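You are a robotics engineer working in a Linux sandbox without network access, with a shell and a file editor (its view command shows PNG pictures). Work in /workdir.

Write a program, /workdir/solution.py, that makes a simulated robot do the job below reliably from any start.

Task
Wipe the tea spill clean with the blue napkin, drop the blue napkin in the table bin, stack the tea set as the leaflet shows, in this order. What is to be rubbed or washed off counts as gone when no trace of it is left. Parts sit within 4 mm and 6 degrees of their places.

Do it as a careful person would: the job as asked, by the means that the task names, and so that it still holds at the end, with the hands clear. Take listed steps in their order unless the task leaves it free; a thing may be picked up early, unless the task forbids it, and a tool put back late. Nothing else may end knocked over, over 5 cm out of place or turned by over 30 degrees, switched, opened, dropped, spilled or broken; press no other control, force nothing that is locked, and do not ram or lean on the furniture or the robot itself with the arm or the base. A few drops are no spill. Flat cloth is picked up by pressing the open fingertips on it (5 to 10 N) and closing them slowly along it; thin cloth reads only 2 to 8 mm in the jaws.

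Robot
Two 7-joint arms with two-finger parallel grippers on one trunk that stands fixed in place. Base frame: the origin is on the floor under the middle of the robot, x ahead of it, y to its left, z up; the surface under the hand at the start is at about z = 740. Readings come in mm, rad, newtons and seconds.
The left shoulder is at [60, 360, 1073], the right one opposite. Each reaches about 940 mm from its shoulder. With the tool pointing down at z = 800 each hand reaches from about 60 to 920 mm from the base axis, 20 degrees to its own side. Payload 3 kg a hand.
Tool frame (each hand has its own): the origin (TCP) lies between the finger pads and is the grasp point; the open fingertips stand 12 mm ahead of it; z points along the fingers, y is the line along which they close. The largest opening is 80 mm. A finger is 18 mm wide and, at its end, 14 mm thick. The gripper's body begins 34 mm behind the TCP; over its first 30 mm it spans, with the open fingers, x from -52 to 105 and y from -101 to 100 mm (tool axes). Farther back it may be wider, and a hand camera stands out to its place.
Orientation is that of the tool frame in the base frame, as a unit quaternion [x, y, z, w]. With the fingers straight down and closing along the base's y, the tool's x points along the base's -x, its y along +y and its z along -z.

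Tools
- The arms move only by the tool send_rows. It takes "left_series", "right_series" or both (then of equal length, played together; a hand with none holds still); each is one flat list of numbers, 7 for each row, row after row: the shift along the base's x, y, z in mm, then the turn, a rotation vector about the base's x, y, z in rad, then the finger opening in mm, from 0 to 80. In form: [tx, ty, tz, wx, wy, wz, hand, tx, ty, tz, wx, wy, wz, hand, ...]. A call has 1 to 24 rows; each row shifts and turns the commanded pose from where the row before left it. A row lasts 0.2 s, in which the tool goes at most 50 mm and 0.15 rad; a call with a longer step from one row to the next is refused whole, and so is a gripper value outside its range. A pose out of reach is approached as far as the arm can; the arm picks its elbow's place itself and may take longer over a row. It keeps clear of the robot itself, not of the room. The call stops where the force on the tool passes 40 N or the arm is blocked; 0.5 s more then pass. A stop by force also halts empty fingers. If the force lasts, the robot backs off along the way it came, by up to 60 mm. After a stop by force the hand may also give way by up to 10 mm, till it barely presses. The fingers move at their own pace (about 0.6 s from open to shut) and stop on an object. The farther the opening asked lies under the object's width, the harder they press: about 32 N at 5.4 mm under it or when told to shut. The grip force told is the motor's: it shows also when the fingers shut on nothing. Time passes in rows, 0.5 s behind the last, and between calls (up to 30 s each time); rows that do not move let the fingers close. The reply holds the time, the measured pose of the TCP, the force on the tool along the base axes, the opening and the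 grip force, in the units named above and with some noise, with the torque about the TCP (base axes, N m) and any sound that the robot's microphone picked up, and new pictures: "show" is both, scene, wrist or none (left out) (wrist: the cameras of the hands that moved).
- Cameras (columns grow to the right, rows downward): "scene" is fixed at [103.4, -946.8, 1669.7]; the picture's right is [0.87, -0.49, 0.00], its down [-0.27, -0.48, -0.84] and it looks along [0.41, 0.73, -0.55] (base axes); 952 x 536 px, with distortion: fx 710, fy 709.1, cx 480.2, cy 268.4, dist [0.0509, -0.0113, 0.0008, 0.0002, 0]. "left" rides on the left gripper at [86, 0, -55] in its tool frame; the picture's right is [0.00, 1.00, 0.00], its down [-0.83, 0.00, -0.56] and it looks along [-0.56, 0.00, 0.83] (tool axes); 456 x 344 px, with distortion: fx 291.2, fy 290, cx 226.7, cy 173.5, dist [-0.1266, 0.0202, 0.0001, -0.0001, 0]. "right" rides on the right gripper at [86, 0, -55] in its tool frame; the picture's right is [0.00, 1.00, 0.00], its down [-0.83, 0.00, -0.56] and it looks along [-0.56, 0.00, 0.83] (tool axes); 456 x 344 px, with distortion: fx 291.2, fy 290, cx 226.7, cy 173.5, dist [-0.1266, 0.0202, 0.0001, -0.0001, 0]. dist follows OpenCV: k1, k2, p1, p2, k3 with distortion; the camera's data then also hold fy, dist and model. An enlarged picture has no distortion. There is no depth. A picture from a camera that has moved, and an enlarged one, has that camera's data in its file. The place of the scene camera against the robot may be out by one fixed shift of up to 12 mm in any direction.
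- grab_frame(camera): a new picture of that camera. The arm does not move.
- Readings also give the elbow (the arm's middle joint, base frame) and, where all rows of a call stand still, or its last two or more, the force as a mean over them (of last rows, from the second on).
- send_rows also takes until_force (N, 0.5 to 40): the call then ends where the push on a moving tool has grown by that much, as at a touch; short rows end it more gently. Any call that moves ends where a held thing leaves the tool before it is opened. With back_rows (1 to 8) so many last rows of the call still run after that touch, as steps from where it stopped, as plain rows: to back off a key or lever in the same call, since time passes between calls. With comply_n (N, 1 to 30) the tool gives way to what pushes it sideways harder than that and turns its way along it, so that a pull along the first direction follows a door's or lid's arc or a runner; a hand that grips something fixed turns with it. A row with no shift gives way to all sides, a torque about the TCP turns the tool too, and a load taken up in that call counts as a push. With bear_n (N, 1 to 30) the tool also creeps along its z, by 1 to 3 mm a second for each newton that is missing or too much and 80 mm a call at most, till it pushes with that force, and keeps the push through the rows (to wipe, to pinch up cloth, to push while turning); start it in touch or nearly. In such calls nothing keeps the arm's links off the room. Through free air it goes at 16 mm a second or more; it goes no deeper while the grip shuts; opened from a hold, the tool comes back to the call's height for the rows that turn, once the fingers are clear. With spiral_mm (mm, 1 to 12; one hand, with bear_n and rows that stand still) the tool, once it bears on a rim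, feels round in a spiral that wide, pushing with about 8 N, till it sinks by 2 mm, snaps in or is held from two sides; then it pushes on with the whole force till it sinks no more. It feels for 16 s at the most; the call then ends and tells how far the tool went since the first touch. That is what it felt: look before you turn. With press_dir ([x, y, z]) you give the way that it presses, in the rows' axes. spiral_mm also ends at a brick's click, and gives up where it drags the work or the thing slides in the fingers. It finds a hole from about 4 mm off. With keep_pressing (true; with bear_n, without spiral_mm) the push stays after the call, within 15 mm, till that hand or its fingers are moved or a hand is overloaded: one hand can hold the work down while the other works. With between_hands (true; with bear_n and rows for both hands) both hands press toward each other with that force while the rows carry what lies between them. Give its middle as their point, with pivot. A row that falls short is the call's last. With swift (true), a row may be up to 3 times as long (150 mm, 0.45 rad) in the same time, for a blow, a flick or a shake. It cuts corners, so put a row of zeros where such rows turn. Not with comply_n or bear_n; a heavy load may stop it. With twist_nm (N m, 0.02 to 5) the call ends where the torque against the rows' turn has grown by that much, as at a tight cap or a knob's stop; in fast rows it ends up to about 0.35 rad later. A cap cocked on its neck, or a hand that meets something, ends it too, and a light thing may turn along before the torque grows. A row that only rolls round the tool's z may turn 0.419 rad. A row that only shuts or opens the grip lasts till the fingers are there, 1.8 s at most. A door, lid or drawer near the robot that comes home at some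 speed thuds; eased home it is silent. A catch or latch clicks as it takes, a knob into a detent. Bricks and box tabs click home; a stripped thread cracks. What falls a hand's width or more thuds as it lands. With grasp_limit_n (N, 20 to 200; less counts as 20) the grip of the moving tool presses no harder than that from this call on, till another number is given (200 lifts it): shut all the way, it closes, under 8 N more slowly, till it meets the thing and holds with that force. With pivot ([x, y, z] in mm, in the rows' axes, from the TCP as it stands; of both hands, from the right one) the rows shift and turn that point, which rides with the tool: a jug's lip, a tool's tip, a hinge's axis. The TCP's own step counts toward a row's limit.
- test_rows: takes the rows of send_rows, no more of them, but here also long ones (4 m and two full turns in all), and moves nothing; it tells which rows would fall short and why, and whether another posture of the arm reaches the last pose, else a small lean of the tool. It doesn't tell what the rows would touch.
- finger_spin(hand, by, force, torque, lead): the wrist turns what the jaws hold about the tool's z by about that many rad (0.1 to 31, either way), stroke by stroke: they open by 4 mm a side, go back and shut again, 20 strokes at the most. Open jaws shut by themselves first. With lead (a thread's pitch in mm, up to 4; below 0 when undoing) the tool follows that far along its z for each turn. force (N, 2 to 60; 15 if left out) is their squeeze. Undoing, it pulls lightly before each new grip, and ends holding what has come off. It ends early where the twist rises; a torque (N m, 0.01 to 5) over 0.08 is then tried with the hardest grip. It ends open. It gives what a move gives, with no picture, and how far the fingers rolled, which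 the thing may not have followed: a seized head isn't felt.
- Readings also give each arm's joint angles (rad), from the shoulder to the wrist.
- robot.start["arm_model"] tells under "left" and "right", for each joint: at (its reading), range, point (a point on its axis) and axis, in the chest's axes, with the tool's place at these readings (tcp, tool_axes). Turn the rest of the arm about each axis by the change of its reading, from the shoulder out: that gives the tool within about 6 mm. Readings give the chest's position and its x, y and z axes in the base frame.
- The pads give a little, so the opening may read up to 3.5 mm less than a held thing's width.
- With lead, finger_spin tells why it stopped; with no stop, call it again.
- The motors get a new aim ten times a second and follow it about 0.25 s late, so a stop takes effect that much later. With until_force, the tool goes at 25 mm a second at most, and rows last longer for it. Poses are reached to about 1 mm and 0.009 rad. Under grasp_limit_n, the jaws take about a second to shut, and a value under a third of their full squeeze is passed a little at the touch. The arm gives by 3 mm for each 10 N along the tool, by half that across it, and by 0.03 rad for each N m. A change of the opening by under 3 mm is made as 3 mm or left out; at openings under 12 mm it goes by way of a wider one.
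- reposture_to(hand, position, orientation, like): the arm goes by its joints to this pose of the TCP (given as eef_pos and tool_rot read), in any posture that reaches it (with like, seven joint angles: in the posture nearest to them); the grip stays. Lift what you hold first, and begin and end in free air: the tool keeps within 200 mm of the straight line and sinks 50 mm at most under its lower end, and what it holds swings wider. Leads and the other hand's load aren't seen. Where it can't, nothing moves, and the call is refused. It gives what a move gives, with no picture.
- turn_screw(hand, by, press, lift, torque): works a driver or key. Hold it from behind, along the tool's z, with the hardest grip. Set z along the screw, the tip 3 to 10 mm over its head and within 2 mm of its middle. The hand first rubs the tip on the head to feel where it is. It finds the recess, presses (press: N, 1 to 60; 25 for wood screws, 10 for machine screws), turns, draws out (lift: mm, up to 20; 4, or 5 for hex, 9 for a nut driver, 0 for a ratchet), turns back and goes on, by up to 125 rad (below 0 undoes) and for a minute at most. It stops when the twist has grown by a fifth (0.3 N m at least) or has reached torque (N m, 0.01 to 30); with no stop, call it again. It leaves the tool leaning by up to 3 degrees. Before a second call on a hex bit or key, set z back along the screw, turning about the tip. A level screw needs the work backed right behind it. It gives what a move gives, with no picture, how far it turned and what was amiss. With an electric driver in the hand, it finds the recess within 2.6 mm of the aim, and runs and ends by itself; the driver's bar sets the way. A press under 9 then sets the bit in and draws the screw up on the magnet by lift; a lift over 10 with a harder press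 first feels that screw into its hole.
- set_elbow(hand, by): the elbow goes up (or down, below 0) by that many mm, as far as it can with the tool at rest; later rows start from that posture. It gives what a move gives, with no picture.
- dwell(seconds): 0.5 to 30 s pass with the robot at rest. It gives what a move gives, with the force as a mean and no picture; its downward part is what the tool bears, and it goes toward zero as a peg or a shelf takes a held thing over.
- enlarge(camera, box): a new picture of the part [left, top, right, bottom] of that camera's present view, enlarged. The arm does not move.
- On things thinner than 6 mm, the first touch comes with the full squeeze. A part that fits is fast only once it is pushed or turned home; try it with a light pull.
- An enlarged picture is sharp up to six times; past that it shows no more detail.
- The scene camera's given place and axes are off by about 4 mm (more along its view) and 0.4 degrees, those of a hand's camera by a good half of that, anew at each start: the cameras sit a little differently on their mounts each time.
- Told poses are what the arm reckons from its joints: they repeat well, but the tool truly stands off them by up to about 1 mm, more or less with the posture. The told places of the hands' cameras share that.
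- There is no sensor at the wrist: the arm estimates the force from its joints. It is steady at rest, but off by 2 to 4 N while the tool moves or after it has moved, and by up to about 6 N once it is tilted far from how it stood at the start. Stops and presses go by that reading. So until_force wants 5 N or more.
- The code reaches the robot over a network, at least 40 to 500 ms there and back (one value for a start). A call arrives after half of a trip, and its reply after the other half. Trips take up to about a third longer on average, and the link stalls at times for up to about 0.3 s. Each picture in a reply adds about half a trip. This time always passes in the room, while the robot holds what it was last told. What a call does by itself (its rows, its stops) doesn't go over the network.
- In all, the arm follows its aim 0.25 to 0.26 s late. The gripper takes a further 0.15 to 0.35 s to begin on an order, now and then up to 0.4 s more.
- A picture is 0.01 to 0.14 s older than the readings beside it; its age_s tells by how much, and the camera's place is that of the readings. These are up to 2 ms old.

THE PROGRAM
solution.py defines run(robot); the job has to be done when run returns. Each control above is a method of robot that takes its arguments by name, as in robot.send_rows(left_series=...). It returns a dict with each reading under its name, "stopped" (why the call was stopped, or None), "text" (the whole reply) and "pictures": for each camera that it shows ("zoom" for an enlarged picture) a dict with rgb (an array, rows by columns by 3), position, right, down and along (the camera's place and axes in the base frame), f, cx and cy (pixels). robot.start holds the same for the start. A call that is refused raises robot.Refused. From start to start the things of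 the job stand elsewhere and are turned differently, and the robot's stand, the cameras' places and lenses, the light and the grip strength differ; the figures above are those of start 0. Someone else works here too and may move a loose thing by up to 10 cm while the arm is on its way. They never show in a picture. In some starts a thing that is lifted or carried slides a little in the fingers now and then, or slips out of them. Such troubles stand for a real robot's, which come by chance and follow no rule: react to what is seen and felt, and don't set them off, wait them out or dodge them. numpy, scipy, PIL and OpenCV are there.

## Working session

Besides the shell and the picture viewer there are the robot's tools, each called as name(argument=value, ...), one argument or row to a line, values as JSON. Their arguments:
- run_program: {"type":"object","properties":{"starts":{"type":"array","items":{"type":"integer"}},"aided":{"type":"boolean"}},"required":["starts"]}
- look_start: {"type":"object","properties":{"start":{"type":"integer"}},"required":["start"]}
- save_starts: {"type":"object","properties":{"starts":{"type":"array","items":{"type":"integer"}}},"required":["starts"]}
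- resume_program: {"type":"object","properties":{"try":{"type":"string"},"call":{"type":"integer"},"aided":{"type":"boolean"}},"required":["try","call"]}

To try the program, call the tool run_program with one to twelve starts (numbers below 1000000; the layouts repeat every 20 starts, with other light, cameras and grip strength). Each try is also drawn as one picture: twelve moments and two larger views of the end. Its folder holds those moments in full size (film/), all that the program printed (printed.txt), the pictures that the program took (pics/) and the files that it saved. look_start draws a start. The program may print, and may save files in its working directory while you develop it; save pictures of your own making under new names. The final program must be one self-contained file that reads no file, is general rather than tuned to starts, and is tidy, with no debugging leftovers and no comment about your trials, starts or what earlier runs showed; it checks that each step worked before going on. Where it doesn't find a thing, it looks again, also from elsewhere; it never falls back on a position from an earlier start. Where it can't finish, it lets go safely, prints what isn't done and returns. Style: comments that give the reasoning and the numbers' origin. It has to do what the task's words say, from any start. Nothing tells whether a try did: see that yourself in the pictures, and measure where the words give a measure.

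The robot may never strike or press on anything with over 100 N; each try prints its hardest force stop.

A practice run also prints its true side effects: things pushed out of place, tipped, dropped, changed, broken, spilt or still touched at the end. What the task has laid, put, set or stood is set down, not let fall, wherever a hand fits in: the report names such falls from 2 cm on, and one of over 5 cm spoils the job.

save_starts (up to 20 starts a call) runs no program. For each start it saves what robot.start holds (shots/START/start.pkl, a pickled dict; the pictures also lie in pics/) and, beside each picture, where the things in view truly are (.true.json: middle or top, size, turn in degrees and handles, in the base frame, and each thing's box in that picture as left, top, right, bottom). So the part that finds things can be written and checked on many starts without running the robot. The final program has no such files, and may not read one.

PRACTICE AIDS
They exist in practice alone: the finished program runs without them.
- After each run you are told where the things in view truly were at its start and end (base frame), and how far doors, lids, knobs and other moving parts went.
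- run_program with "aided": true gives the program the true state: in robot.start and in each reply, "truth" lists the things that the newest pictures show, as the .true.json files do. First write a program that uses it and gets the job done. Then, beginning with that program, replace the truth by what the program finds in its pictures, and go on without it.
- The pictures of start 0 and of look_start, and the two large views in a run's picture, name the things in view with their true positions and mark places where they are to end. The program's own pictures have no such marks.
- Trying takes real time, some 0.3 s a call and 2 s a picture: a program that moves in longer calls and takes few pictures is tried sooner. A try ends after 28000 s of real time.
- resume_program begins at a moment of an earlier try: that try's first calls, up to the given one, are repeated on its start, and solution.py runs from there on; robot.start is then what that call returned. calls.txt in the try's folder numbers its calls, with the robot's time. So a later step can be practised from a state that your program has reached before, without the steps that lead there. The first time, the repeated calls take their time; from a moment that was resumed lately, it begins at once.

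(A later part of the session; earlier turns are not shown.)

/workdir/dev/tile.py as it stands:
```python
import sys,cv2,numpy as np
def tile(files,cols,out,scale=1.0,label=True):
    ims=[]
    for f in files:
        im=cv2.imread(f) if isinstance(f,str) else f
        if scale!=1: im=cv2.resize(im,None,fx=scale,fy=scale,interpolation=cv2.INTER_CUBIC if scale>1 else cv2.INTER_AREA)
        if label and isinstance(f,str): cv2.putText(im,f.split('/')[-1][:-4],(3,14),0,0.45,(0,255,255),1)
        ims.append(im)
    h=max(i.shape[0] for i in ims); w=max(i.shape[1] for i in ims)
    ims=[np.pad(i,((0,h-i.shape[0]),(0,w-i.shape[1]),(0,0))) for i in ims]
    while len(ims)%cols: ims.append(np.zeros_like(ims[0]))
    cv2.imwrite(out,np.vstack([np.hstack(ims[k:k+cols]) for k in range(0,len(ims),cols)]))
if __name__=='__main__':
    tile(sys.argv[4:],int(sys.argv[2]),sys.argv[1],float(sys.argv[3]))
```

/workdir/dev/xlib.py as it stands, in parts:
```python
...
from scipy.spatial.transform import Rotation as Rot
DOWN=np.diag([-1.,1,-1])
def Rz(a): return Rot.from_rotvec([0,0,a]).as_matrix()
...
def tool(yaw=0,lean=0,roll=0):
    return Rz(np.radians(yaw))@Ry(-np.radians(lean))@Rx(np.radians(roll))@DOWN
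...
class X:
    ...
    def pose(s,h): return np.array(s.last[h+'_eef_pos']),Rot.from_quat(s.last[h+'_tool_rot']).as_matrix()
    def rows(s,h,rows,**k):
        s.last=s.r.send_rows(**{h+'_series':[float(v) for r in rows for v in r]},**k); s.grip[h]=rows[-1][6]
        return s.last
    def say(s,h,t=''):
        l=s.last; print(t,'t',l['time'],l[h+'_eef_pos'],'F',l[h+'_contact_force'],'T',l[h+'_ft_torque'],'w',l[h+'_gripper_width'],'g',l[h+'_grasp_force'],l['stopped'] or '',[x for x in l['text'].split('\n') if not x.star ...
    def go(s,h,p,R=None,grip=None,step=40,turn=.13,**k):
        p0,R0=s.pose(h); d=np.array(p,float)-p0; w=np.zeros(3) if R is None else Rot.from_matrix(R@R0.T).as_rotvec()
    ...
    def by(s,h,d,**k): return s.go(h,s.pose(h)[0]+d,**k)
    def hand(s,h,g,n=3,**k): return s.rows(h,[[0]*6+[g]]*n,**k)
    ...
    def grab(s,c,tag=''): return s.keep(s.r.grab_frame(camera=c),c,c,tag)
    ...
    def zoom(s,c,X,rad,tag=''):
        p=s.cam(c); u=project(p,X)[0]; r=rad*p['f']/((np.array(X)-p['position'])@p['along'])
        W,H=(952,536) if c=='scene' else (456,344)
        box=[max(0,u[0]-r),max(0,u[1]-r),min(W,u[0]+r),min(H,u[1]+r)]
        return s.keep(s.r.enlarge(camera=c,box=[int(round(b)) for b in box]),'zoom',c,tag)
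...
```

View /workdir/tmp/a.png

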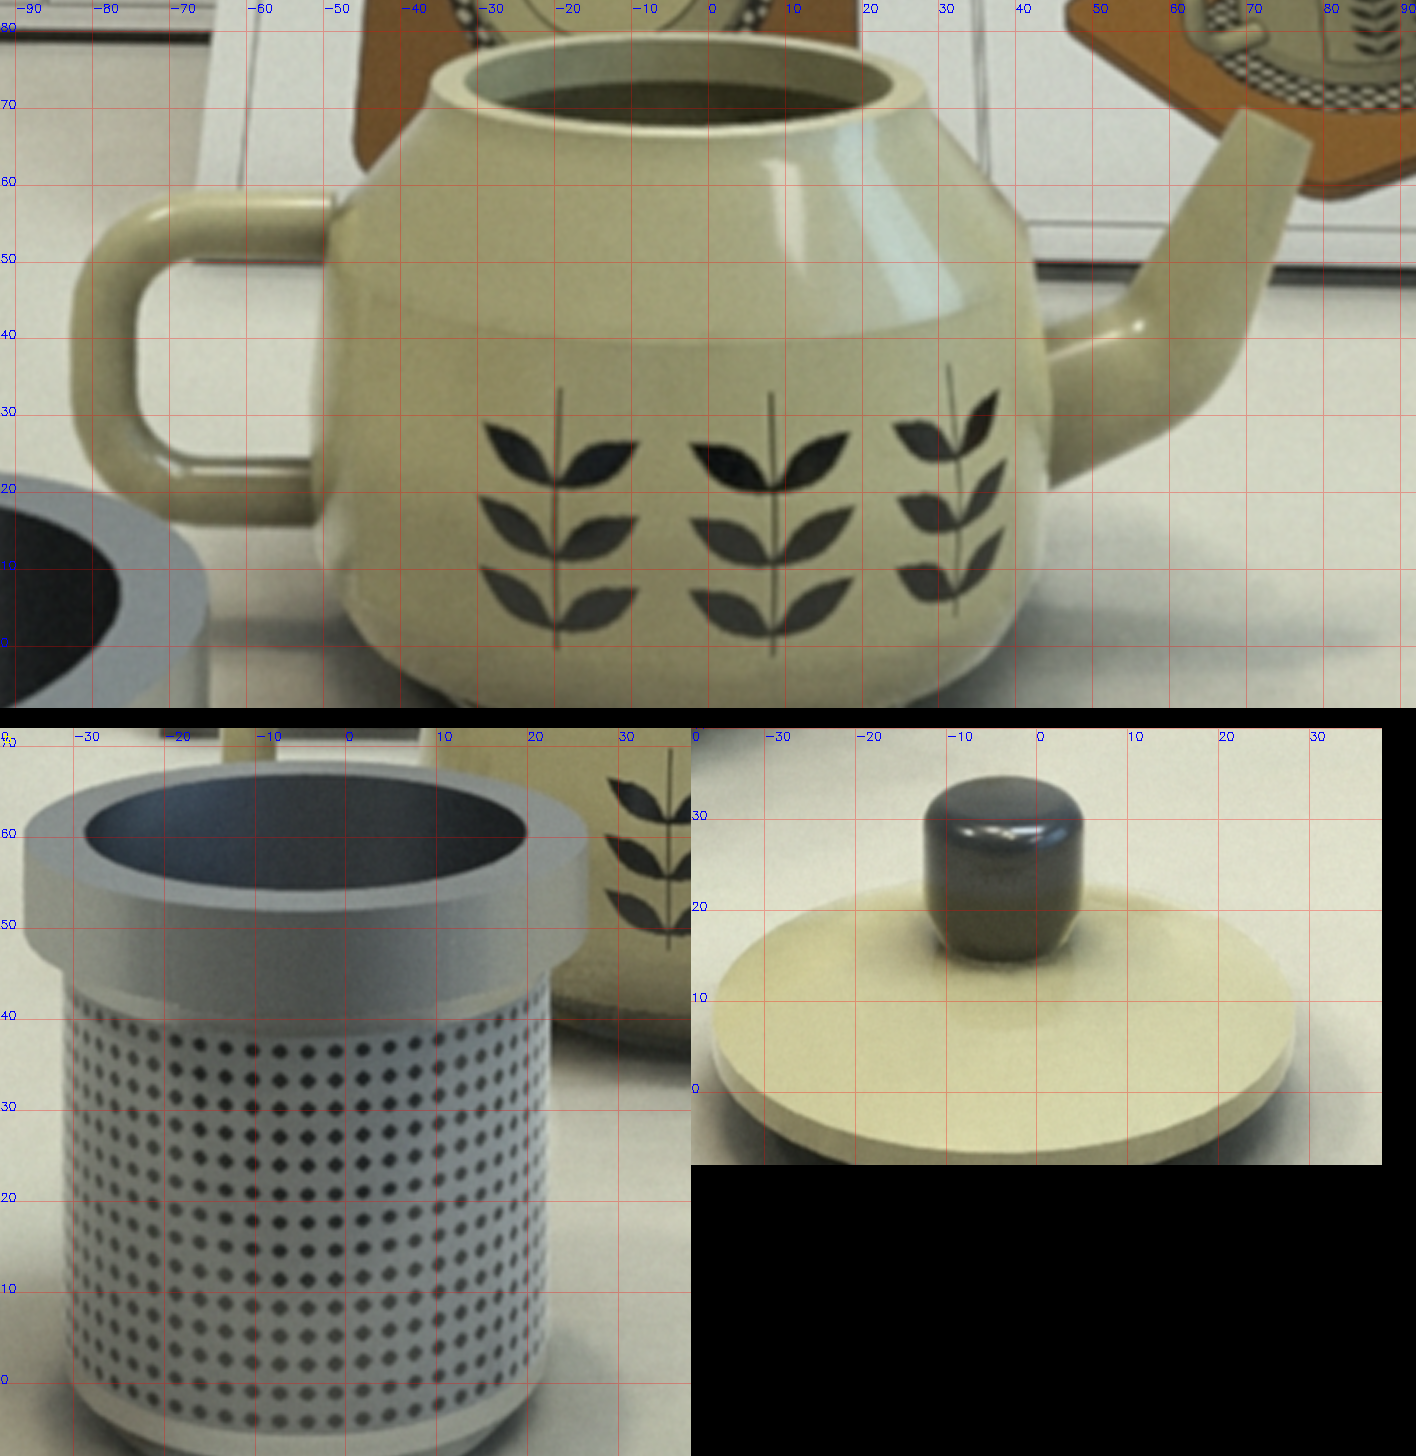

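```bash
cd /workdir; cat > solution.py <<'E'
import sys; sys.path.insert(0,'/workdir/dev')
from xlib import *
def run(robot):
    x=X(robot); T=x.T; h='left'
    c=np.array(T['blue napkin']['centre'])
    R=tool(-90,0)
    x.go(h,[c[0],c[1],860],R,grip=60); x.say(h,'above')
    x.go(h,[c[0],c[1],785],R); x.say(h,'near')
    x.zoom('scene',c+[0,0,30],90)
    x.by(h,[0,0,-25],step=3,until_force=6); x.say(h,'touch')
    x.hand(h,60,4,bear_n=7); x.say(h,'bear')
    x.rows(h,[[0]*6+[w] for w in np.linspace(56,0,15)]+[[0]*7]*3,bear_n=7); x.say(h,'pinch')
    x.zoom('scene',c+[0,0,30],90); x.grab(h)
    x.by(h,[0,0,70],step=10); x.say(h,'lift')
    x.zoom('scene',c+[0,0,30],90); x.grab(h)
    print(T['blue napkin'],T.get('napkin rest'))
    s=np.array(T['tea spill']['centre'])
    x.go(h,[s[0],s[1]+10,850],R,step=20)
    x.go(h,[s[0],s[1]+10,770],R,step=10); x.say(h,'low')
    x.zoom('scene',s+[0,0,30],90)
    x.by(h,[0,0,-25],step=3,until_force=6); x.say(h,'touch')
    x.zoom('scene',s+[0,0,30],90); x.grab(h)
    x.rows(h,[[0]*7]*3+[[8,0,0,0,0,0,0]]*4+[[-8,0,0,0,0,0,0]]*8+[[8,0,0,0,0,0,0]]*8,bear_n=8); x.say(h,'wipe')
    x.zoom('scene',s+[0,0,30],90); x.grab(h)
    x.by(h,[0,0,120],step=15); x.say(h,'lift')
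    x.zoom('scene',s+[0,0,30],90); x.grab(h)
    print(T)
E
```

```text
(no output)
```

run_program(
  starts=[4],
  aided=true,
)

```text
start 4: the program ran to its end; ended at 40 s after 23 calls; force stops 0; side effects: blue napkin is still touched; picture: runs/005_start4/film.png
truly, at the start (base frame, mm): blue napkin middle [645.0, 265.0, 759.0], its own corners [[590.0, 317.0, 750.0], [590.0, 212.0, 752.0], [700.0, 212.0, 751.0], [700.0, 318.0, 751.0]], 100% lying open; tea spill middle [630.0, 125.0, 740.0], turned 0.0 degrees; square trivet middle [783.0, 15.0, 743.0], turned -93.0 degrees; tea cup middle [607.0, 18.0, 773.0], turned -55.0 degrees; teapot middle [780.0, -174.0, 777.0], turned -102.0 degrees; tea strainer middle [588.0, -304.0, 771.0], turned 51.0 degrees; teapot lid middle [603.0, -133.0, 756.0], turned -36.0 degrees
truly, at the end (base frame, mm): blue napkin middle [662.0, 136.0, 860.0], its own corners [[624.0, 178.0, 852.0], [638.0, 84.0, 860.0], [704.0, 100.0, 852.0], [689.0, 188.0, 855.0]], 50% lying open; square trivet middle [783.0, 15.0, 743.0], turned -93.0 degrees; tea cup middle [607.0, 18.0, 773.0], turned -55.0 degrees; teapot middle [780.0, -174.0, 777.0], turned -102.0 degrees; tea strainer middle [588.0, -304.0, 771.0], turned 51.0 degrees; teapot lid middle [603.0, -133.0, 756.0], turned -36.0 degrees; napkin rest middle [645.0, 265.0, 751.0], turned -90.0 degrees; table bin middle [946.0, 239.0, 790.0], turned -1.0 degrees; leaflet middle [995.0, -111.0, 873.0], turned -87.0 degrees
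"]
touch t 29.6 [630.8, 135.1, 753.9] F [0.6, -0.4, -2.0] T [-0.04, 0.02, -0.03] w 2.3 g 7.0 stopped in row 8 (left hand): the force on the tool changed by as much as was asked; the commanded pose now lies on the row's line, as far along as the tool got ["left joints allow a turn about the tool's z of: [2.967, -3.84]", "stopped in row 8 (left hand): the force on the tool changed by as much as was asked; the commanded pose now lies on the row's line, as far along as the tool got"]
wipe t 35.8 [662.3, 134.9, 753.7] F [-3.0, 0.4, 6.6] T [-0.29, -0.13, -0.1] w 2.3 g 7.2  ["left joints allow a turn about the tool's z of: [2.967, -3.84]"]
lift t 39.0 [661.7, 135.7, 869.2] F [-0.9, 0.8, -1.6] T [-0.36, -0.22, 0.02] w 2.3 g 6.9  ["left joints allow a turn about the tool's z of: [2.967, -3.84]"]
{'blue napkin': {'name': 'blue napkin', 'centre': [662.0, 136.0, 860.0], 'corners': [[689.0, 188.0, 855.0], [624.0, 178.0, 852.0], [638.0, 84.0, 860.0], [704.0, 100.0, 852.0]], 'top_z': 876.0, 'own_corners': [[624.0, 178.0, 852.0], [638.0, 84.0, 860.0], [704.0, 100.0, 852.0], [689.0, 188.0, 855.0]], 'lies_open': 0.5}, 'tea spill': {'name': 'tea spill', 'centre': [630.0, 125.0, 740.0], 'size': [90.0, 60.0, 1.0], 'yaw': 0.0, 'tilt': 0, 'foot_top_z': [740.0, 741.0]}, 'square trivet': {'name': 'square trivet', 'centre': [783.0, 15.0, 743.0], 'size': [158.0, 158.0, 7.0], 'yaw': -93.0, 'tilt': 0, 'foot_top_z': [740.0, 747.0]}, 'tea cup': {'name': 'tea cup', 'centre': [607.0, 18.0, 773.0], 'size': [116.0, 80.0, 66.0], 'yaw': -55.0, 'tilt': 0, 'foot_top_z': [740.0, 806.0]}, 'teapot': {'name': 'teapot', 'centre': [780.0, -174.0, 777.0], 'size': [166.0, 94.0, 74.0], 'yaw': -102.0, 'tilt': 0, 'foot_top_z': [740.0, 814.0]}, 'tea strainer': {'name': 'tea strainer', 'centre': [588.0, -304.0, 771.0], 'size':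 [62.0, 62.0, 62.0], 'yaw': 51.0, 'tilt': 0, 'foot_top_z': [740.0, 802.0]}, 'teapot lid': {'name': 'teapot lid', 'centre': [603.0, -133.0, 756.0], 'size': [64.0, 64.0, 33.0], 'yaw': -36.0, 'tilt': 0, 'foot_top_z': [740.0, 773.0]}, 'table bin': {'name': 'table bin', 'centre': [946.0, 239.0, 790.0], 'size': [180.0, 175.0, 100.0], 'yaw': -1.0, 'tilt': 0, 'foot_top_z': [740.0, 840.0]}, 'napkin rest': {'name': 'napkin rest', 'centre': [645.0, 265.0, 751.0], 'size': [45.0, 80.0, 22.0], 'yaw': -90.0, 'tilt': 0, 'foot_top_z': [740.0, 762.0]}, 'leaflet': {'name': 'leaflet', 'centre': [995.0, -111.0, 873.0], 'size': [420.0, 193.0, 265.0], 'yaw': -87.0, 'tilt': 0, 'foot_top_z': [740.0, 1005.0]}}
```

```bash
cd /workdir; cut -c1-130 runs/005_start4/printed.txt | head -8; python3 dev/tile.py tmp/b.png 3 0.55 runs/005_start4/pics/*_zoom.png;  python3 dev/tile.py tmp/c.png 5 0.69 $(ls runs/005_start4/pics/*_left.png | tail -5); python3 -c "
import cv2,numpy as np
a=cv2.imread('tmp/b.png');b=cv2.imread('tmp/c.png');w=min(a.shape[1],b.shape[1]);cv2.imwrite('tmp/a.png',np.vstack([a[:,:w],b[:,:w]]))"
python3 - <<'E'
s=open('/workdir/dev/xlib.py').read()
s=s.replace("DOWN=np.diag","import builtins\ndef print(*a):\n    if os.path.exists('.link'):\n        with open('log.txt','a') as f: builtins.print(*a,file=f)\n    else: builtins.print(*a)\nDOWN=np.diag",1)
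s=s.replace("l['stopped'] or '',[x for x in l['text'].split('\\n') if not x.startswith(('left_','right_','chest','time'))])","(l['stopped'] or '')[:70],[x for x in l['text'].split('\\n') if not x.startswith(('left','right','chest','time','stopped'))] or '')")
open('/workdir/dev/xlib.py','w').write(s)
E
```

```text
above t 3.3 [644.0, 265.3, 859.4] F [-2.4, 0.2, -2.7] T [-0.19, -0.5, -0.01] w 60.0 g 0.0  ["left joints allow a turn about the to
near t 4.5 [645.2, 264.7, 785.6] F [-0.6, 1.4, -0.9] T [-0.31, -0.13, -0.05] w 60.0 g 0.0  ["left joints allow a turn about the to
touch t 6.8 [646.4, 264.7, 775.7] F [0.1, -0.1, -0.1] T [-0.22, -0.08, -0.04] w 60.0 g 0.1 stopped in row 6 (left hand): the force
bear t 8.4 [646.1, 264.6, 775.5] F [0.4, -0.4, 6.5] T [-0.26, -0.08, -0.05] w 60.0 g 0.0  ["left joints allow a turn about the too
pinch t 17.9 [646.0, 264.7, 775.5] F [-0.8, -0.1, 7.2] T [-0.19, -0.04, -0.02] w 2.3 g 7.0  ["left joints allow a turn about the t
lift t 20.9 [645.1, 265.2, 841.4] F [-0.6, -1.1, -1.6] T [0.04, -0.2, -0.18] w 2.3 g 6.9  ["left joints allow a turn about the too
{'name': 'blue napkin', 'centre': [645.0, 265.0, 830.0], 'corners': [[672.0, 318.0, 825.0], [609.0, 303.0, 815.0], [626.0, 212.0, 
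low t 26.7 [630.0, 134.9, 770.6] F [0.8, -0.9, -1.7] T [-0.12, 0.11, -0.19] w 2.3 g 6.7  ["left joints allow a turn about the tool
```

View /workdir/tmp/a.png

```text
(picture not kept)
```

```bash
cd /workdir; cat > solution.py <<'E'
import sys; sys.path.insert(0,'/workdir/dev')
from xlib import *
import time
def u(a): return np.array([np.cos(np.radians(a)),np.sin(np.radians(a)),0])
def carry(x,h,n,g):
    def st(t):
        x.grab(h); x.say(h,t); print('   ',{k:x.T[n].get(k) for k in('centre','yaw','tilt')})
    x.hand(h,x.grip[h],3); st('before')
    x.hand(h,g,5); st('shut')
    x.by(h,[0,0,15],step=5); x.hand(h,g,3); st('lift15')
    x.zoom('scene',x.pose(h)[0],100)
    p,R=x.pose(h)
    x.go(h,p+[0,0,20],Rz(.5)@R); x.go(h,p,R); x.hand(h,g,10); st('back')
    x.by(h,[0,0,-20],step=3,until_force=6); st('down')
def run(robot):
    t0=time.time()
    x=X(robot); T=x.T
    k={(789,-254):2,(737,-183):6,(780,-174):4,(757,-323):13,(752,-239):1,(733,-135):5}[tuple(int(v) for v in T['teapot']['centre'][:2])]
    a=T['teapot']['yaw']; c=np.array(T['teapot']['centre'])+3.5*u(a); c[2]=740; h='right'
    if k==2:
        h='left'; c=np.array(T['blue napkin']['centre']); R=tool(-90+16.5,0)
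        x.go(h,[c[0],c[1],860],R,grip=60); x.go(h,[c[0],c[1],782],R)
        x.by(h,[0,0,-25],step=3,until_force=6); x.say(h,'touch')
        x.rows(h,[[0]*6+[60]]+[[0]*6+[w] for w in np.linspace(50,0,6)]+[[0]*7],bear_n=7); x.say(h,'pinch')
        x.by(h,[0,0,120],step=20); x.say(h,'lift'); x.grab(h)
        x.go(h,[880,181,900],tool(-10,15)); x.zoom('scene',c,90); x.grab(h)
        x.go(h,[905,181,850],tool(-10,15)); x.say(h,'over bin'); x.grab(h); x.hand(h,60,4); x.say(h,'drop'); x.grab(h)
        x.go(h,[800,181,950],tool(0,0)); x.grab(h); print(T['blue napkin'],T.get('tea spill'),T.get('napkin rest'))
        R=tool(16.5,0)
        x.go(h,[c[0],c[1],900],R,grip=70); x.grab(h)
        R=tool(-90+16.5,0)
        x.go(h,np.r_[c[:2],830]-55*u(16.5),R,grip=0); x.by(h,[0,0,-70]); x.say(h,'beside')
        x.by(h,25*u(16.5),step=3,until_force=8); x.say(h,'pushed'); x.by(h,[0,0,100]); x.grab(h); print(T.get('napkin rest'))
    if k==6:
        R=tool(0,0); x.go(h,c+[0,0,130],R); x.go(h,c+[0,0,90],R); x.go(h,c+[0,0,74+12-6],R); carry(x,h,'teapot',0); x.hand(h,80); x.by(h,[0,0,60])
    if k==4:
        R=tool(a+180,0); p=c+68*u(a); x.go(h,p+[0,0,130],R,grip=40); x.go(h,p+[0,0,80],R); x.go(h,p+[0,0,52],R); carry(x,h,'teapot',0); x.hand(h,40); x.by(h,[0,0,60])
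    if k==13:
        R=tool(0,0); p=c+30*u(90); x.go(h,p+[0,0,130],R,grip=24); x.go(h,p+[0,0,95],R); x.go(h,p+[0,0,74+12-7],R); carry(x,h,'teapot',0); x.hand(h,24); x.by(h,[0,0,60])
    if k==5:
        R=tool(0,0); x.go(h,c+[0,0,130],R,grip=0); x.go(h,c+[0,0,95],R); x.go(h,c+[0,0,74+12-16],R,step=3,until_force=6); carry(x,h,'teapot',45); x.hand(h,0); x.by(h,[0,0,60])
    if k==1:
        h='left'; a=T['tea cup']['yaw']; c=np.array(T['tea cup']['centre'])-18*u(a); c[2]=740
        R=tool(0,0); p=c+38*u(90); x.go(h,p+[0,0,130],R,grip=24); x.go(h,p+[0,0,90],R); x.go(h,p+[0,0,66+12-19],R); carry(x,h,'tea cup',0); x.hand(h,24); x.by(h,[0,0,60])
        x.go(h,[560,100,900],tool(-90,0)); x.zoom('scene',x.pose(h)[0]+[0,0,15],45); x.zoom('scene',x.pose(h)[0]+[0,0,60],130)
        x.go(h,[560,100,900],tool(0,0)); x.zoom('scene',x.pose(h)[0]+[0,0,15],45); x.zoom('scene',x.pose(h)[0]+[0,0,60],130)
    print('real',time.time()-t0)
E
```

```text
(no output)
```

run_program(
  starts=[2,6,4,13,5,1],
  aided=true,
)

```text
start 2: the program ran to its end; ended at 37 s after 22 calls; force stops 0; side effects: none; picture: runs/006_start2/film.png
truly, at the start (base frame, mm): blue napkin middle [621.0, 52.0, 759.0], its own corners [[553.0, 87.0, 750.0], [583.0, -14.0, 752.0], [688.0, 18.0, 751.0], [658.0, 118.0, 751.0]], 100% lying open; table bin top [907.0, 181.0, 744.0], turned -7.0 degrees; square trivet middle [776.0, -53.0, 743.0], turned 179.0 degrees; tea cup middle [606.0, -80.0, 773.0], turned -53.0 degrees; teapot middle [789.0, -254.0, 777.0], turned -99.0 degrees; tea strainer middle [612.0, -343.0, 771.0], turned -14.0 degrees; teapot lid middle [669.0, -245.0, 756.0], turned -5.0 degrees
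truly, at the end (base frame, mm): blue napkin middle [885.0, 186.0, 759.0], its own corners [[834.0, 168.0, 744.0], [926.0, 160.0, 744.0], [934.0, 194.0, 744.0], [845.0, 226.0, 747.0]], 48% lying open; tea spill middle [630.0, 25.0, 740.0], turned 0.0 degrees; table bin top [907.0, 181.0, 744.0], turned -7.0 degrees; square trivet middle [776.0, -53.0, 743.0], turned 179.0 degrees; tea cup middle [606.0, -80.0, 773.0], turned -53.0 degrees; teapot middle [789.0, -254.0, 777.0], turned -99.0 degrees; tea strainer middle [612.0, -343.0, 771.0], turned -14.0 degrees; teapot lid middle [669.0, -245.0, 756.0], turned -5.0 degrees; napkin rest middle [643.0, 59.0, 751.0], turned -73.0 degrees; table bin middle [907.0, 181.0, 790.0], turned -7.0 degrees; leaflet middle [983.0, -145.0, 873.0], turned -90.0 degrees

start 6: the program ran to its end; ended at 30 s after 19 calls; force stops 0; side effects: none; picture: runs/006_start6/film.png
truly, at the start (base frame, mm): blue napkin middle [645.0, 265.0, 759.0], its own corners [[590.0, 317.0, 750.0], [590.0, 212.0, 752.0], [700.0, 212.0, 751.0], [700.0, 318.0, 751.0]], 100% lying open; tea spill middle [630.0, 125.0, 740.0], turned 0.0 degrees; table bin top [883.0, 277.0, 744.0], turned 6.0 degrees; square trivet middle [782.0, 47.0, 743.0], turned -96.0 degrees; tea cup middle [597.0, 73.0, 773.0], turned -42.0 degrees; teapot middle [737.0, -183.0, 777.0], turned -93.0 degrees; tea strainer middle [598.0, -249.0, 771.0], turned -46.0 degrees; teapot lid middle [605.0, -104.0, 756.0], turned -30.0 degrees
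truly, at the end (base frame, mm): blue napkin middle [645.0, 265.0, 759.0], its own corners [[590.0, 317.0, 750.0], [590.0, 212.0, 752.0], [700.0, 212.0, 751.0], [700.0, 318.0, 751.0]], 100% lying open; tea spill middle [630.0, 125.0, 740.0], turned 0.0 degrees; table bin top [883.0, 277.0, 744.0], turned 6.0 degrees; square trivet middle [782.0, 47.0, 743.0], turned -96.0 degrees; tea cup middle [597.0, 73.0, 773.0], turned -42.0 degrees; teapot middle [737.0, -196.0, 777.0], turned -92.0 degrees; tea strainer middle [598.0, -249.0, 771.0], turned -46.0 degrees; teapot lid middle [605.0, -104.0, 756.0], turned -30.0 degrees; leaflet middle [996.0, -73.0, 873.0], turned -89.0 degrees; white caddy lid middle [840.0, -530.0, 747.0], turned 0.0 degrees; green caddy middle [995.0, -470.0, 769.0], turned -70.0 degrees; yellow caddy lid middle [918.0, -530.0, 747.0], turned 0.0 degrees

start 4: the program ran to its end; ended at 25 s after 19 calls; force stops 0; side effects: none; picture: runs/006_start4/film.png
truly, at the start (base frame, mm): blue napkin middle [645.0, 265.0, 759.0], its own corners [[590.0, 317.0, 750.0], [590.0, 212.0, 752.0], [700.0, 212.0, 751.0], [700.0, 318.0, 751.0]], 100% lying open; tea spill middle [630.0, 125.0, 740.0], turned 0.0 degrees; square trivet middle [783.0, 15.0, 743.0], turned -93.0 degrees; tea cup middle [607.0, 18.0, 773.0], turned -55.0 degrees; teapot middle [780.0, -174.0, 777.0], turned -102.0 degrees; tea strainer middle [588.0, -304.0, 771.0], turned 51.0 degrees; teapot lid middle [603.0, -133.0, 756.0], turned -36.0 degrees
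truly, at the end (base frame, mm): blue napkin middle [645.0, 265.0, 759.0], its own corners [[590.0, 317.0, 750.0], [590.0, 212.0, 752.0], [700.0, 212.0, 751.0], [700.0, 318.0, 751.0]], 100% lying open; tea spill middle [630.0, 125.0, 740.0], turned 0.0 degrees; square trivet middle [783.0, 15.0, 743.0], turned -93.0 degrees; tea cup middle [607.0, 18.0, 773.0], turned -55.0 degrees; teapot middle [754.0, -178.0, 777.0], turned -116.0 degrees; tea strainer middle [588.0, -304.0, 771.0], turned 51.0 degrees; teapot lid middle [603.0, -133.0, 756.0], turned -36.0 degrees; leaflet middle [995.0, -111.0, 873.0], turned -87.0 degrees; green caddy middle [995.0, -470.0, 769.0], turned -70.0 degrees; white caddy middle [1073.0, -470.0, 769.0], turned -90.0 degrees; red caddy middle [1073.0, -550.0, 769.0], turned -110.0 degrees

start 13: the program ran to its end; ended at 25 s after 19 calls; force stops 0; side effects: none; picture: runs/006_start13/film.png
truly, at the start (base frame, mm): blue napkin middle [615.0, 104.0, 759.0], its own corners [[540.0, 116.0, 750.0], [599.0, 29.0, 752.0], [690.0, 91.0, 751.0], [631.0, 178.0, 751.0]], 100% lying open; table bin top [832.0, 212.0, 744.0], turned -17.0 degrees; square trivet middle [789.0, -3.0, 743.0], turned -92.0 degrees; tea cup middle [614.0, -27.0, 773.0], turned -103.0 degrees; teapot middle [757.0, -323.0, 777.0], turned -80.0 degrees; tea strainer middle [736.0, -140.0, 771.0], turned -162.0 degrees; teapot lid middle [606.0, -193.0, 756.0], turned -26.0 degrees; napkin rest middle [615.0, 104.0, 751.0], turned -56.0 degrees; table bin middle [832.0, 212.0, 790.0], turned -17.0 degrees
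truly, at the end (base frame, mm): blue napkin middle [615.0, 104.0, 759.0], its own corners [[540.0, 116.0, 750.0], [599.0, 29.0, 752.0], [690.0, 91.0, 751.0], [631.0, 178.0, 751.0]], 100% lying open; table bin top [832.0, 212.0, 744.0], turned -17.0 degrees; square trivet middle [789.0, -3.0, 743.0], turned -92.0 degrees; tea cup middle [614.0, -27.0, 773.0], turned -103.0 degrees; teapot middle [760.0, -341.0, 777.0], turned -67.0 degrees; tea strainer middle [736.0, -140.0, 771.0], turned -162.0 degrees; teapot lid middle [606.0, -193.0, 756.0], turned -26.0 degrees; leaflet middle [993.0, -174.0, 873.0], turned -90.0 degrees; white caddy lid middle [840.0, -580.0, 747.0], turned 0.0 degrees; green caddy middle [995.0, -520.0, 769.0], turned -70.0 degrees; yellow caddy lid middle [918.0, -580.0, 747.0], turned 0.0 degrees; napkin rest middle [615.0, 104.0, 751.0], turned -56.0 degrees; table bin middle [832.0, 212.0, 790.0], turned -17.0 degrees; blue caddy lid middle [840.0, -660.0, 747.0], turned 0.0 degrees; purple caddy middle [995.0, -600.0, 769.0], turned -70.0 degrees; white caddy middle [1073.0, -520.0, 769.0], turned -90.0 degrees

start 5: the program ran to its end; ended at 30 s after 19 calls; force stops 0; side effects: none; picture: runs/006_start5/film.png
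truly, at the start (base frame, mm): blue napkin middle [645.0, 315.0, 759.0], its own corners [[590.0, 367.0, 750.0], [590.0, 262.0, 752.0], [700.0, 262.0, 751.0], [700.0, 368.0, 751.0]], 100% lying open; tea spill middle [630.0, 175.0, 740.0], turned 0.0 degrees; square trivet middle [803.0, 68.0, 743.0], turned -81.0 degrees; tea cup middle [611.0, 121.0, 773.0], turned -11.0 degrees; teapot middle [733.0, -135.0, 777.0], turned 58.0 degrees; tea strainer middle [583.0, -243.0, 771.0], turned -44.0 degrees; teapot lid middle [581.0, -35.0, 756.0], turned -12.0 degrees
truly, at the end (base frame, mm): blue napkin middle [645.0, 315.0, 759.0], its own corners [[590.0, 367.0, 750.0], [590.0, 262.0, 752.0], [700.0, 262.0, 751.0], [700.0, 368.0, 751.0]], 100% lying open; tea spill middle [630.0, 175.0, 740.0], turned 0.0 degrees; square trivet middle [803.0, 68.0, 743.0], turned -81.0 degrees; tea cup middle [611.0, 121.0, 773.0], turned -11.0 degrees; teapot middle [733.0, -134.0, 777.0], turned 58.0 degrees; tea strainer middle [583.0, -243.0, 771.0], turned -44.0 degrees; teapot lid middle [581.0, -35.0, 756.0], turned -12.0 degrees; leaflet middle [1011.0, -32.0, 873.0], turned -90.0 degrees; green caddy middle [995.0, -420.0, 769.0], turned -70.0 degrees

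start 1: the program ran to its end; ended at 29 s after 25 calls; force stops 0; side effects: none; picture: runs/006_start1/film.png
truly, at the start (base frame, mm): blue napkin middle [645.0, 265.0, 759.0], its own corners [[590.0, 317.0, 750.0], [590.0, 212.0, 752.0], [700.0, 212.0, 751.0], [700.0, 318.0, 751.0]], 100% lying open; tea spill middle [630.0, 125.0, 740.0], turned 0.0 degrees; square trivet middle [780.0, 3.0, 743.0], turned -86.0 degrees; tea cup middle [600.0, 9.0, 773.0], turned -44.0 degrees; teapot middle [752.0, -239.0, 777.0], turned 119.0 degrees; tea strainer middle [594.0, -258.0, 771.0], turned 7.0 degrees; teapot lid middle [609.0, -140.0, 756.0], turned -31.0 degrees
truly, at the end (base frame, mm): blue napkin middle [645.0, 265.0, 759.0], its own corners [[590.0, 317.0, 750.0], [590.0, 212.0, 752.0], [700.0, 212.0, 751.0], [700.0, 318.0, 751.0]], 100% lying open; tea spill middle [630.0, 125.0, 740.0], turned 0.0 degrees; square trivet middle [780.0, 3.0, 743.0], turned -86.0 degrees; tea cup middle [600.0, 10.0, 773.0], turned -43.0 degrees; teapot middle [752.0, -239.0, 777.0], turned 119.0 degrees; tea strainer middle [594.0, -258.0, 771.0], turned 7.0 degrees; teapot lid middle [609.0, -140.0, 756.0], turned -31.0 degrees; table bin middle [900.0, 274.0, 790.0], turned 5.0 degrees
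```

```bash
cd /workdir; for s in 2 6 4 13 5 1; do echo == $s; grep -v "^{" runs/006_start$s/log.txt | cut -c1-150; done; python3 dev/tile.py tmp/a.png 5 0.7 $(for s in 6 4 13 5; do ls runs/006_start$s/pics/*_right.png | tail -5; done) $(ls runs/006_start1/pics/*_left.png | tail -5) $(ls runs/006_start2/pics/*_left.png | tail -5)
```

```text
== 2
touch t 6.1 [621.3, 51.9, 775.7] F [-2.5, 1.7, 0.9] T [0.04, -0.27, -0.11] w 60.1 g 0.1 stopped in row 4 (left hand): the force on the tool changed by
pinch t 13.5 [621.4, 51.7, 775.5] F [-1.8, 0.9, 6.1] T [0.04, -0.15, -0.08] w 2.3 g 6.6  
lift t 16.1 [620.3, 51.4, 891.8] F [-0.7, 1.5, -0.9] T [-0.03, -0.08, -0.11] w 2.3 g 6.6  
over bin t 20.2 [898.5, 181.2, 858.5] F [-1.2, 1.0, -0.5] T [0.13, -0.1, -0.13] w 2.1 g 6.4  
drop t 22.8 [898.7, 181.3, 857.7] F [-0.9, 0.6, 0.2] T [0.18, -0.11, -0.14] w 60.1 g 0.0  
beside t 32.8 [568.1, 35.9, 759.9] F [-2.4, 2.1, 1.6] T [-0.23, -0.27, -0.05] w 0.0 g 18.7  
pushed t 35.2 [592.3, 42.7, 760.1] F [-3.0, 1.2, 0.6] T [-0.03, -0.35, 0.12] w 0.0 g 18.9  
real 74.30387115478516
== 6
before t 8.3 [737.0, -185.8, 820.4] F [1.5, 1.1, 0.5] T [0.04, 0.09, 0.01] w 80.2 g 0.1  
    {'centre': [737.0, -183.0, 777.0], 'yaw': -93.0, 'tilt': 0}
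shut t 11.6 [737.7, -184.2, 826.0] F [1.4, 2.7, 11.0] T [0.13, 0.13, -0.04] w 0.0 g 19.8  
    {'centre': [737.0, -201.0, 777.0], 'yaw': -93.0, 'tilt': 0}
lift15 t 15.2 [736.8, -186.5, 834.9] F [-0.1, 0.7, 0.2] T [-0.03, -0.07, -0.06] w 0.0 g 18.8  
    {'centre': [737.0, -202.0, 777.0], 'yaw': -93.0, 'tilt': 0}
back t 22.8 [736.8, -186.3, 835.2] F [0.8, 1.3, 1.4] T [-0.13, 0.13, -0.17] w 0.0 g 19.3  
    {'centre': [737.0, -202.0, 777.0], 'yaw': -93.0, 'tilt': 0}
down t 25.6 [737.4, -186.1, 826.3] F [2.2, 1.8, 1.9] T [-0.25, 0.3, -0.05] w 0.0 g 19.0 stopped in row 6 (right hand): the force on the tool changed b
    {'centre': [737.0, -201.0, 777.0], 'yaw': -93.0, 'tilt': 0}
real 23.882985591888428
== 4
before t 6.6 [765.1, -243.5, 791.0] F [-0.8, 1.1, 0.6] T [-0.08, -0.04, -0.11] w 40.0 g 0.1  
    {'centre': [780.0, -174.0, 777.0], 'yaw': -102.0, 'tilt': 0}
shut t 9.2 [765.0, -243.5, 790.9] F [-0.8, 1.4, 0.4] T [-0.07, -0.02, -0.14] w 9.0 g 24.2  
    {'centre': [780.0, -174.0, 777.0], 'yaw': -103.0, 'tilt': 0}
lift15 t 12.4 [764.9, -243.5, 806.8] F [-0.3, -1.2, -1.1] T [0.13, -0.04, -0.15] w 8.5 g 23.6  
    {'centre': [779.0, -177.0, 777.0], 'yaw': -102.0, 'tilt': 0}
back t 19.7 [764.8, -243.2, 810.7] F [-0.3, 0.6, 1.0] T [-0.19, -0.11, 0.11] w 0.0 g 19.1  
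    {'centre': [760.0, -178.0, 777.0], 'yaw': -100.0, 'tilt': 0}
down t 21.5 [765.4, -243.2, 809.5] F [1.8, 0.0, 0.8] T [-0.06, 0.13, -0.06] w 0.0 g 18.7 stopped in row 3 (right hand): the force on the tool changed 
    {'centre': [760.0, -178.0, 777.0], 'yaw': -101.0, 'tilt': 0}
real 24.626976490020752
== 13
before t 5.4 [756.9, -296.8, 817.7] F [-0.8, -0.8, 1.2] T [-0.11, -0.01, -0.01] w 24.0 g 0.1  
    {'centre': [757.0, -323.0, 777.0], 'yaw': -80.0, 'tilt': 0}
shut t 8.5 [757.0, -296.8, 817.7] F [-1.4, -0.4, -1.1] T [-0.04, -0.13, -0.11] w 3.8 g 37.2  
    {'centre': [756.0, -339.0, 794.0], 'yaw': -76.0, 'tilt': 32}
lift15 t 11.5 [757.2, -296.8, 833.0] F [-0.5, 0.0, -3.2] T [-0.13, 0.11, -0.01] w 3.8 g 36.8  
    {'centre': [756.0, -339.0, 810.0], 'yaw': -76.0, 'tilt': 32}
back t 18.1 [757.4, -297.2, 832.9] F [-0.6, 0.0, -1.9] T [-0.15, 0.05, -0.2] w 3.8 g 37.5  
    {'centre': [757.0, -340.0, 810.0], 'yaw': -75.0, 'tilt': 32}
down t 20.6 [757.7, -297.0, 812.2] F [0.3, 1.1, -3.8] T [-0.19, 0.09, 0.0] w 3.8 g 36.7  
    {'centre': [757.0, -339.0, 789.0], 'yaw': -75.0, 'tilt': 32}
real 26.401045560836792
== 5
before t 7.1 [734.7, -132.7, 810.5] F [1.0, -0.9, 2.1] T [0.0, 0.03, 0.05] w 0.0 g 21.0  
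    {'centre': [733.0, -135.0, 777.0], 'yaw': 58.0, 'tilt': 0}
shut t 13.9 [734.7, -132.7, 810.4] F [1.3, -1.3, 1.8] T [0.09, 0.04, 0.04] w 31.1 g 0.1  
    {'centre': [733.0, -134.0, 777.0], 'yaw': 59.0, 'tilt': 1}
lift15 t 16.9 [734.6, -132.4, 824.2] F [0.4, -1.1, -2.0] T [0.06, -0.08, -0.03] w 31.3 g 0.0  
    {'centre': [733.0, -134.0, 791.0], 'yaw': 59.0, 'tilt': 1}
back t 23.4 [734.4, -132.4, 824.5] F [0.7, -0.6, -0.7] T [-0.08, -0.08, 0.11] w 31.3 g 0.1  
    {'centre': [733.0, -134.0, 791.0], 'yaw': 58.0, 'tilt': 1}
down t 26.1 [735.2, -132.6, 810.6] F [0.8, -0.1, 1.8] T [0.03, -0.03, 0.0] w 31.3 g 0.1 stopped in row 7 (right hand): the force on the tool changed b
    {'centre': [734.0, -134.0, 777.0], 'yaw': 58.0, 'tilt': 0}
real 26.55228900909424
== 1
before t 5.4 [587.4, 59.0, 798.8] F [1.4, 1.9, -1.5] T [-0.3, 0.11, -0.07] w 23.8 g 0.1  
    {'centre': [600.0, 9.0, 773.0], 'yaw': -44.0, 'tilt': 0}
shut t 7.7 [587.9, 59.5, 799.4] F [1.3, 0.7, 2.6] T [-0.36, 0.14, -0.13] w 5.4 g 24.5  
    {'centre': [600.0, 10.0, 773.0], 'yaw': -44.0, 'tilt': 1}
lift15 t 10.4 [587.1, 59.0, 813.7] F [1.4, 1.1, -4.2] T [-0.05, 0.22, -0.05] w 5.4 g 24.7  
    {'centre': [600.0, 10.0, 787.0], 'yaw': -44.0, 'tilt': 1}
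back t 16.5 [587.3, 58.2, 812.9] F [1.6, 2.4, -2.8] T [-0.29, 0.24, 0.04] w 5.4 g 25.1  
    {'centre': [600.0, 9.0, 786.0], 'yaw': -43.0, 'tilt': 1}
down t 18.8 [587.6, 57.9, 799.9] F [1.8, 0.3, -1.1] T [-0.23, 0.22, 0.03] w 5.4 g 25.3 stopped in row 7 (left hand): the force on the tool changed by 
    {'centre': [600.0, 9.0, 773.0], 'yaw': -44.0, 'tilt': 1}
real 37.06760311126709
```

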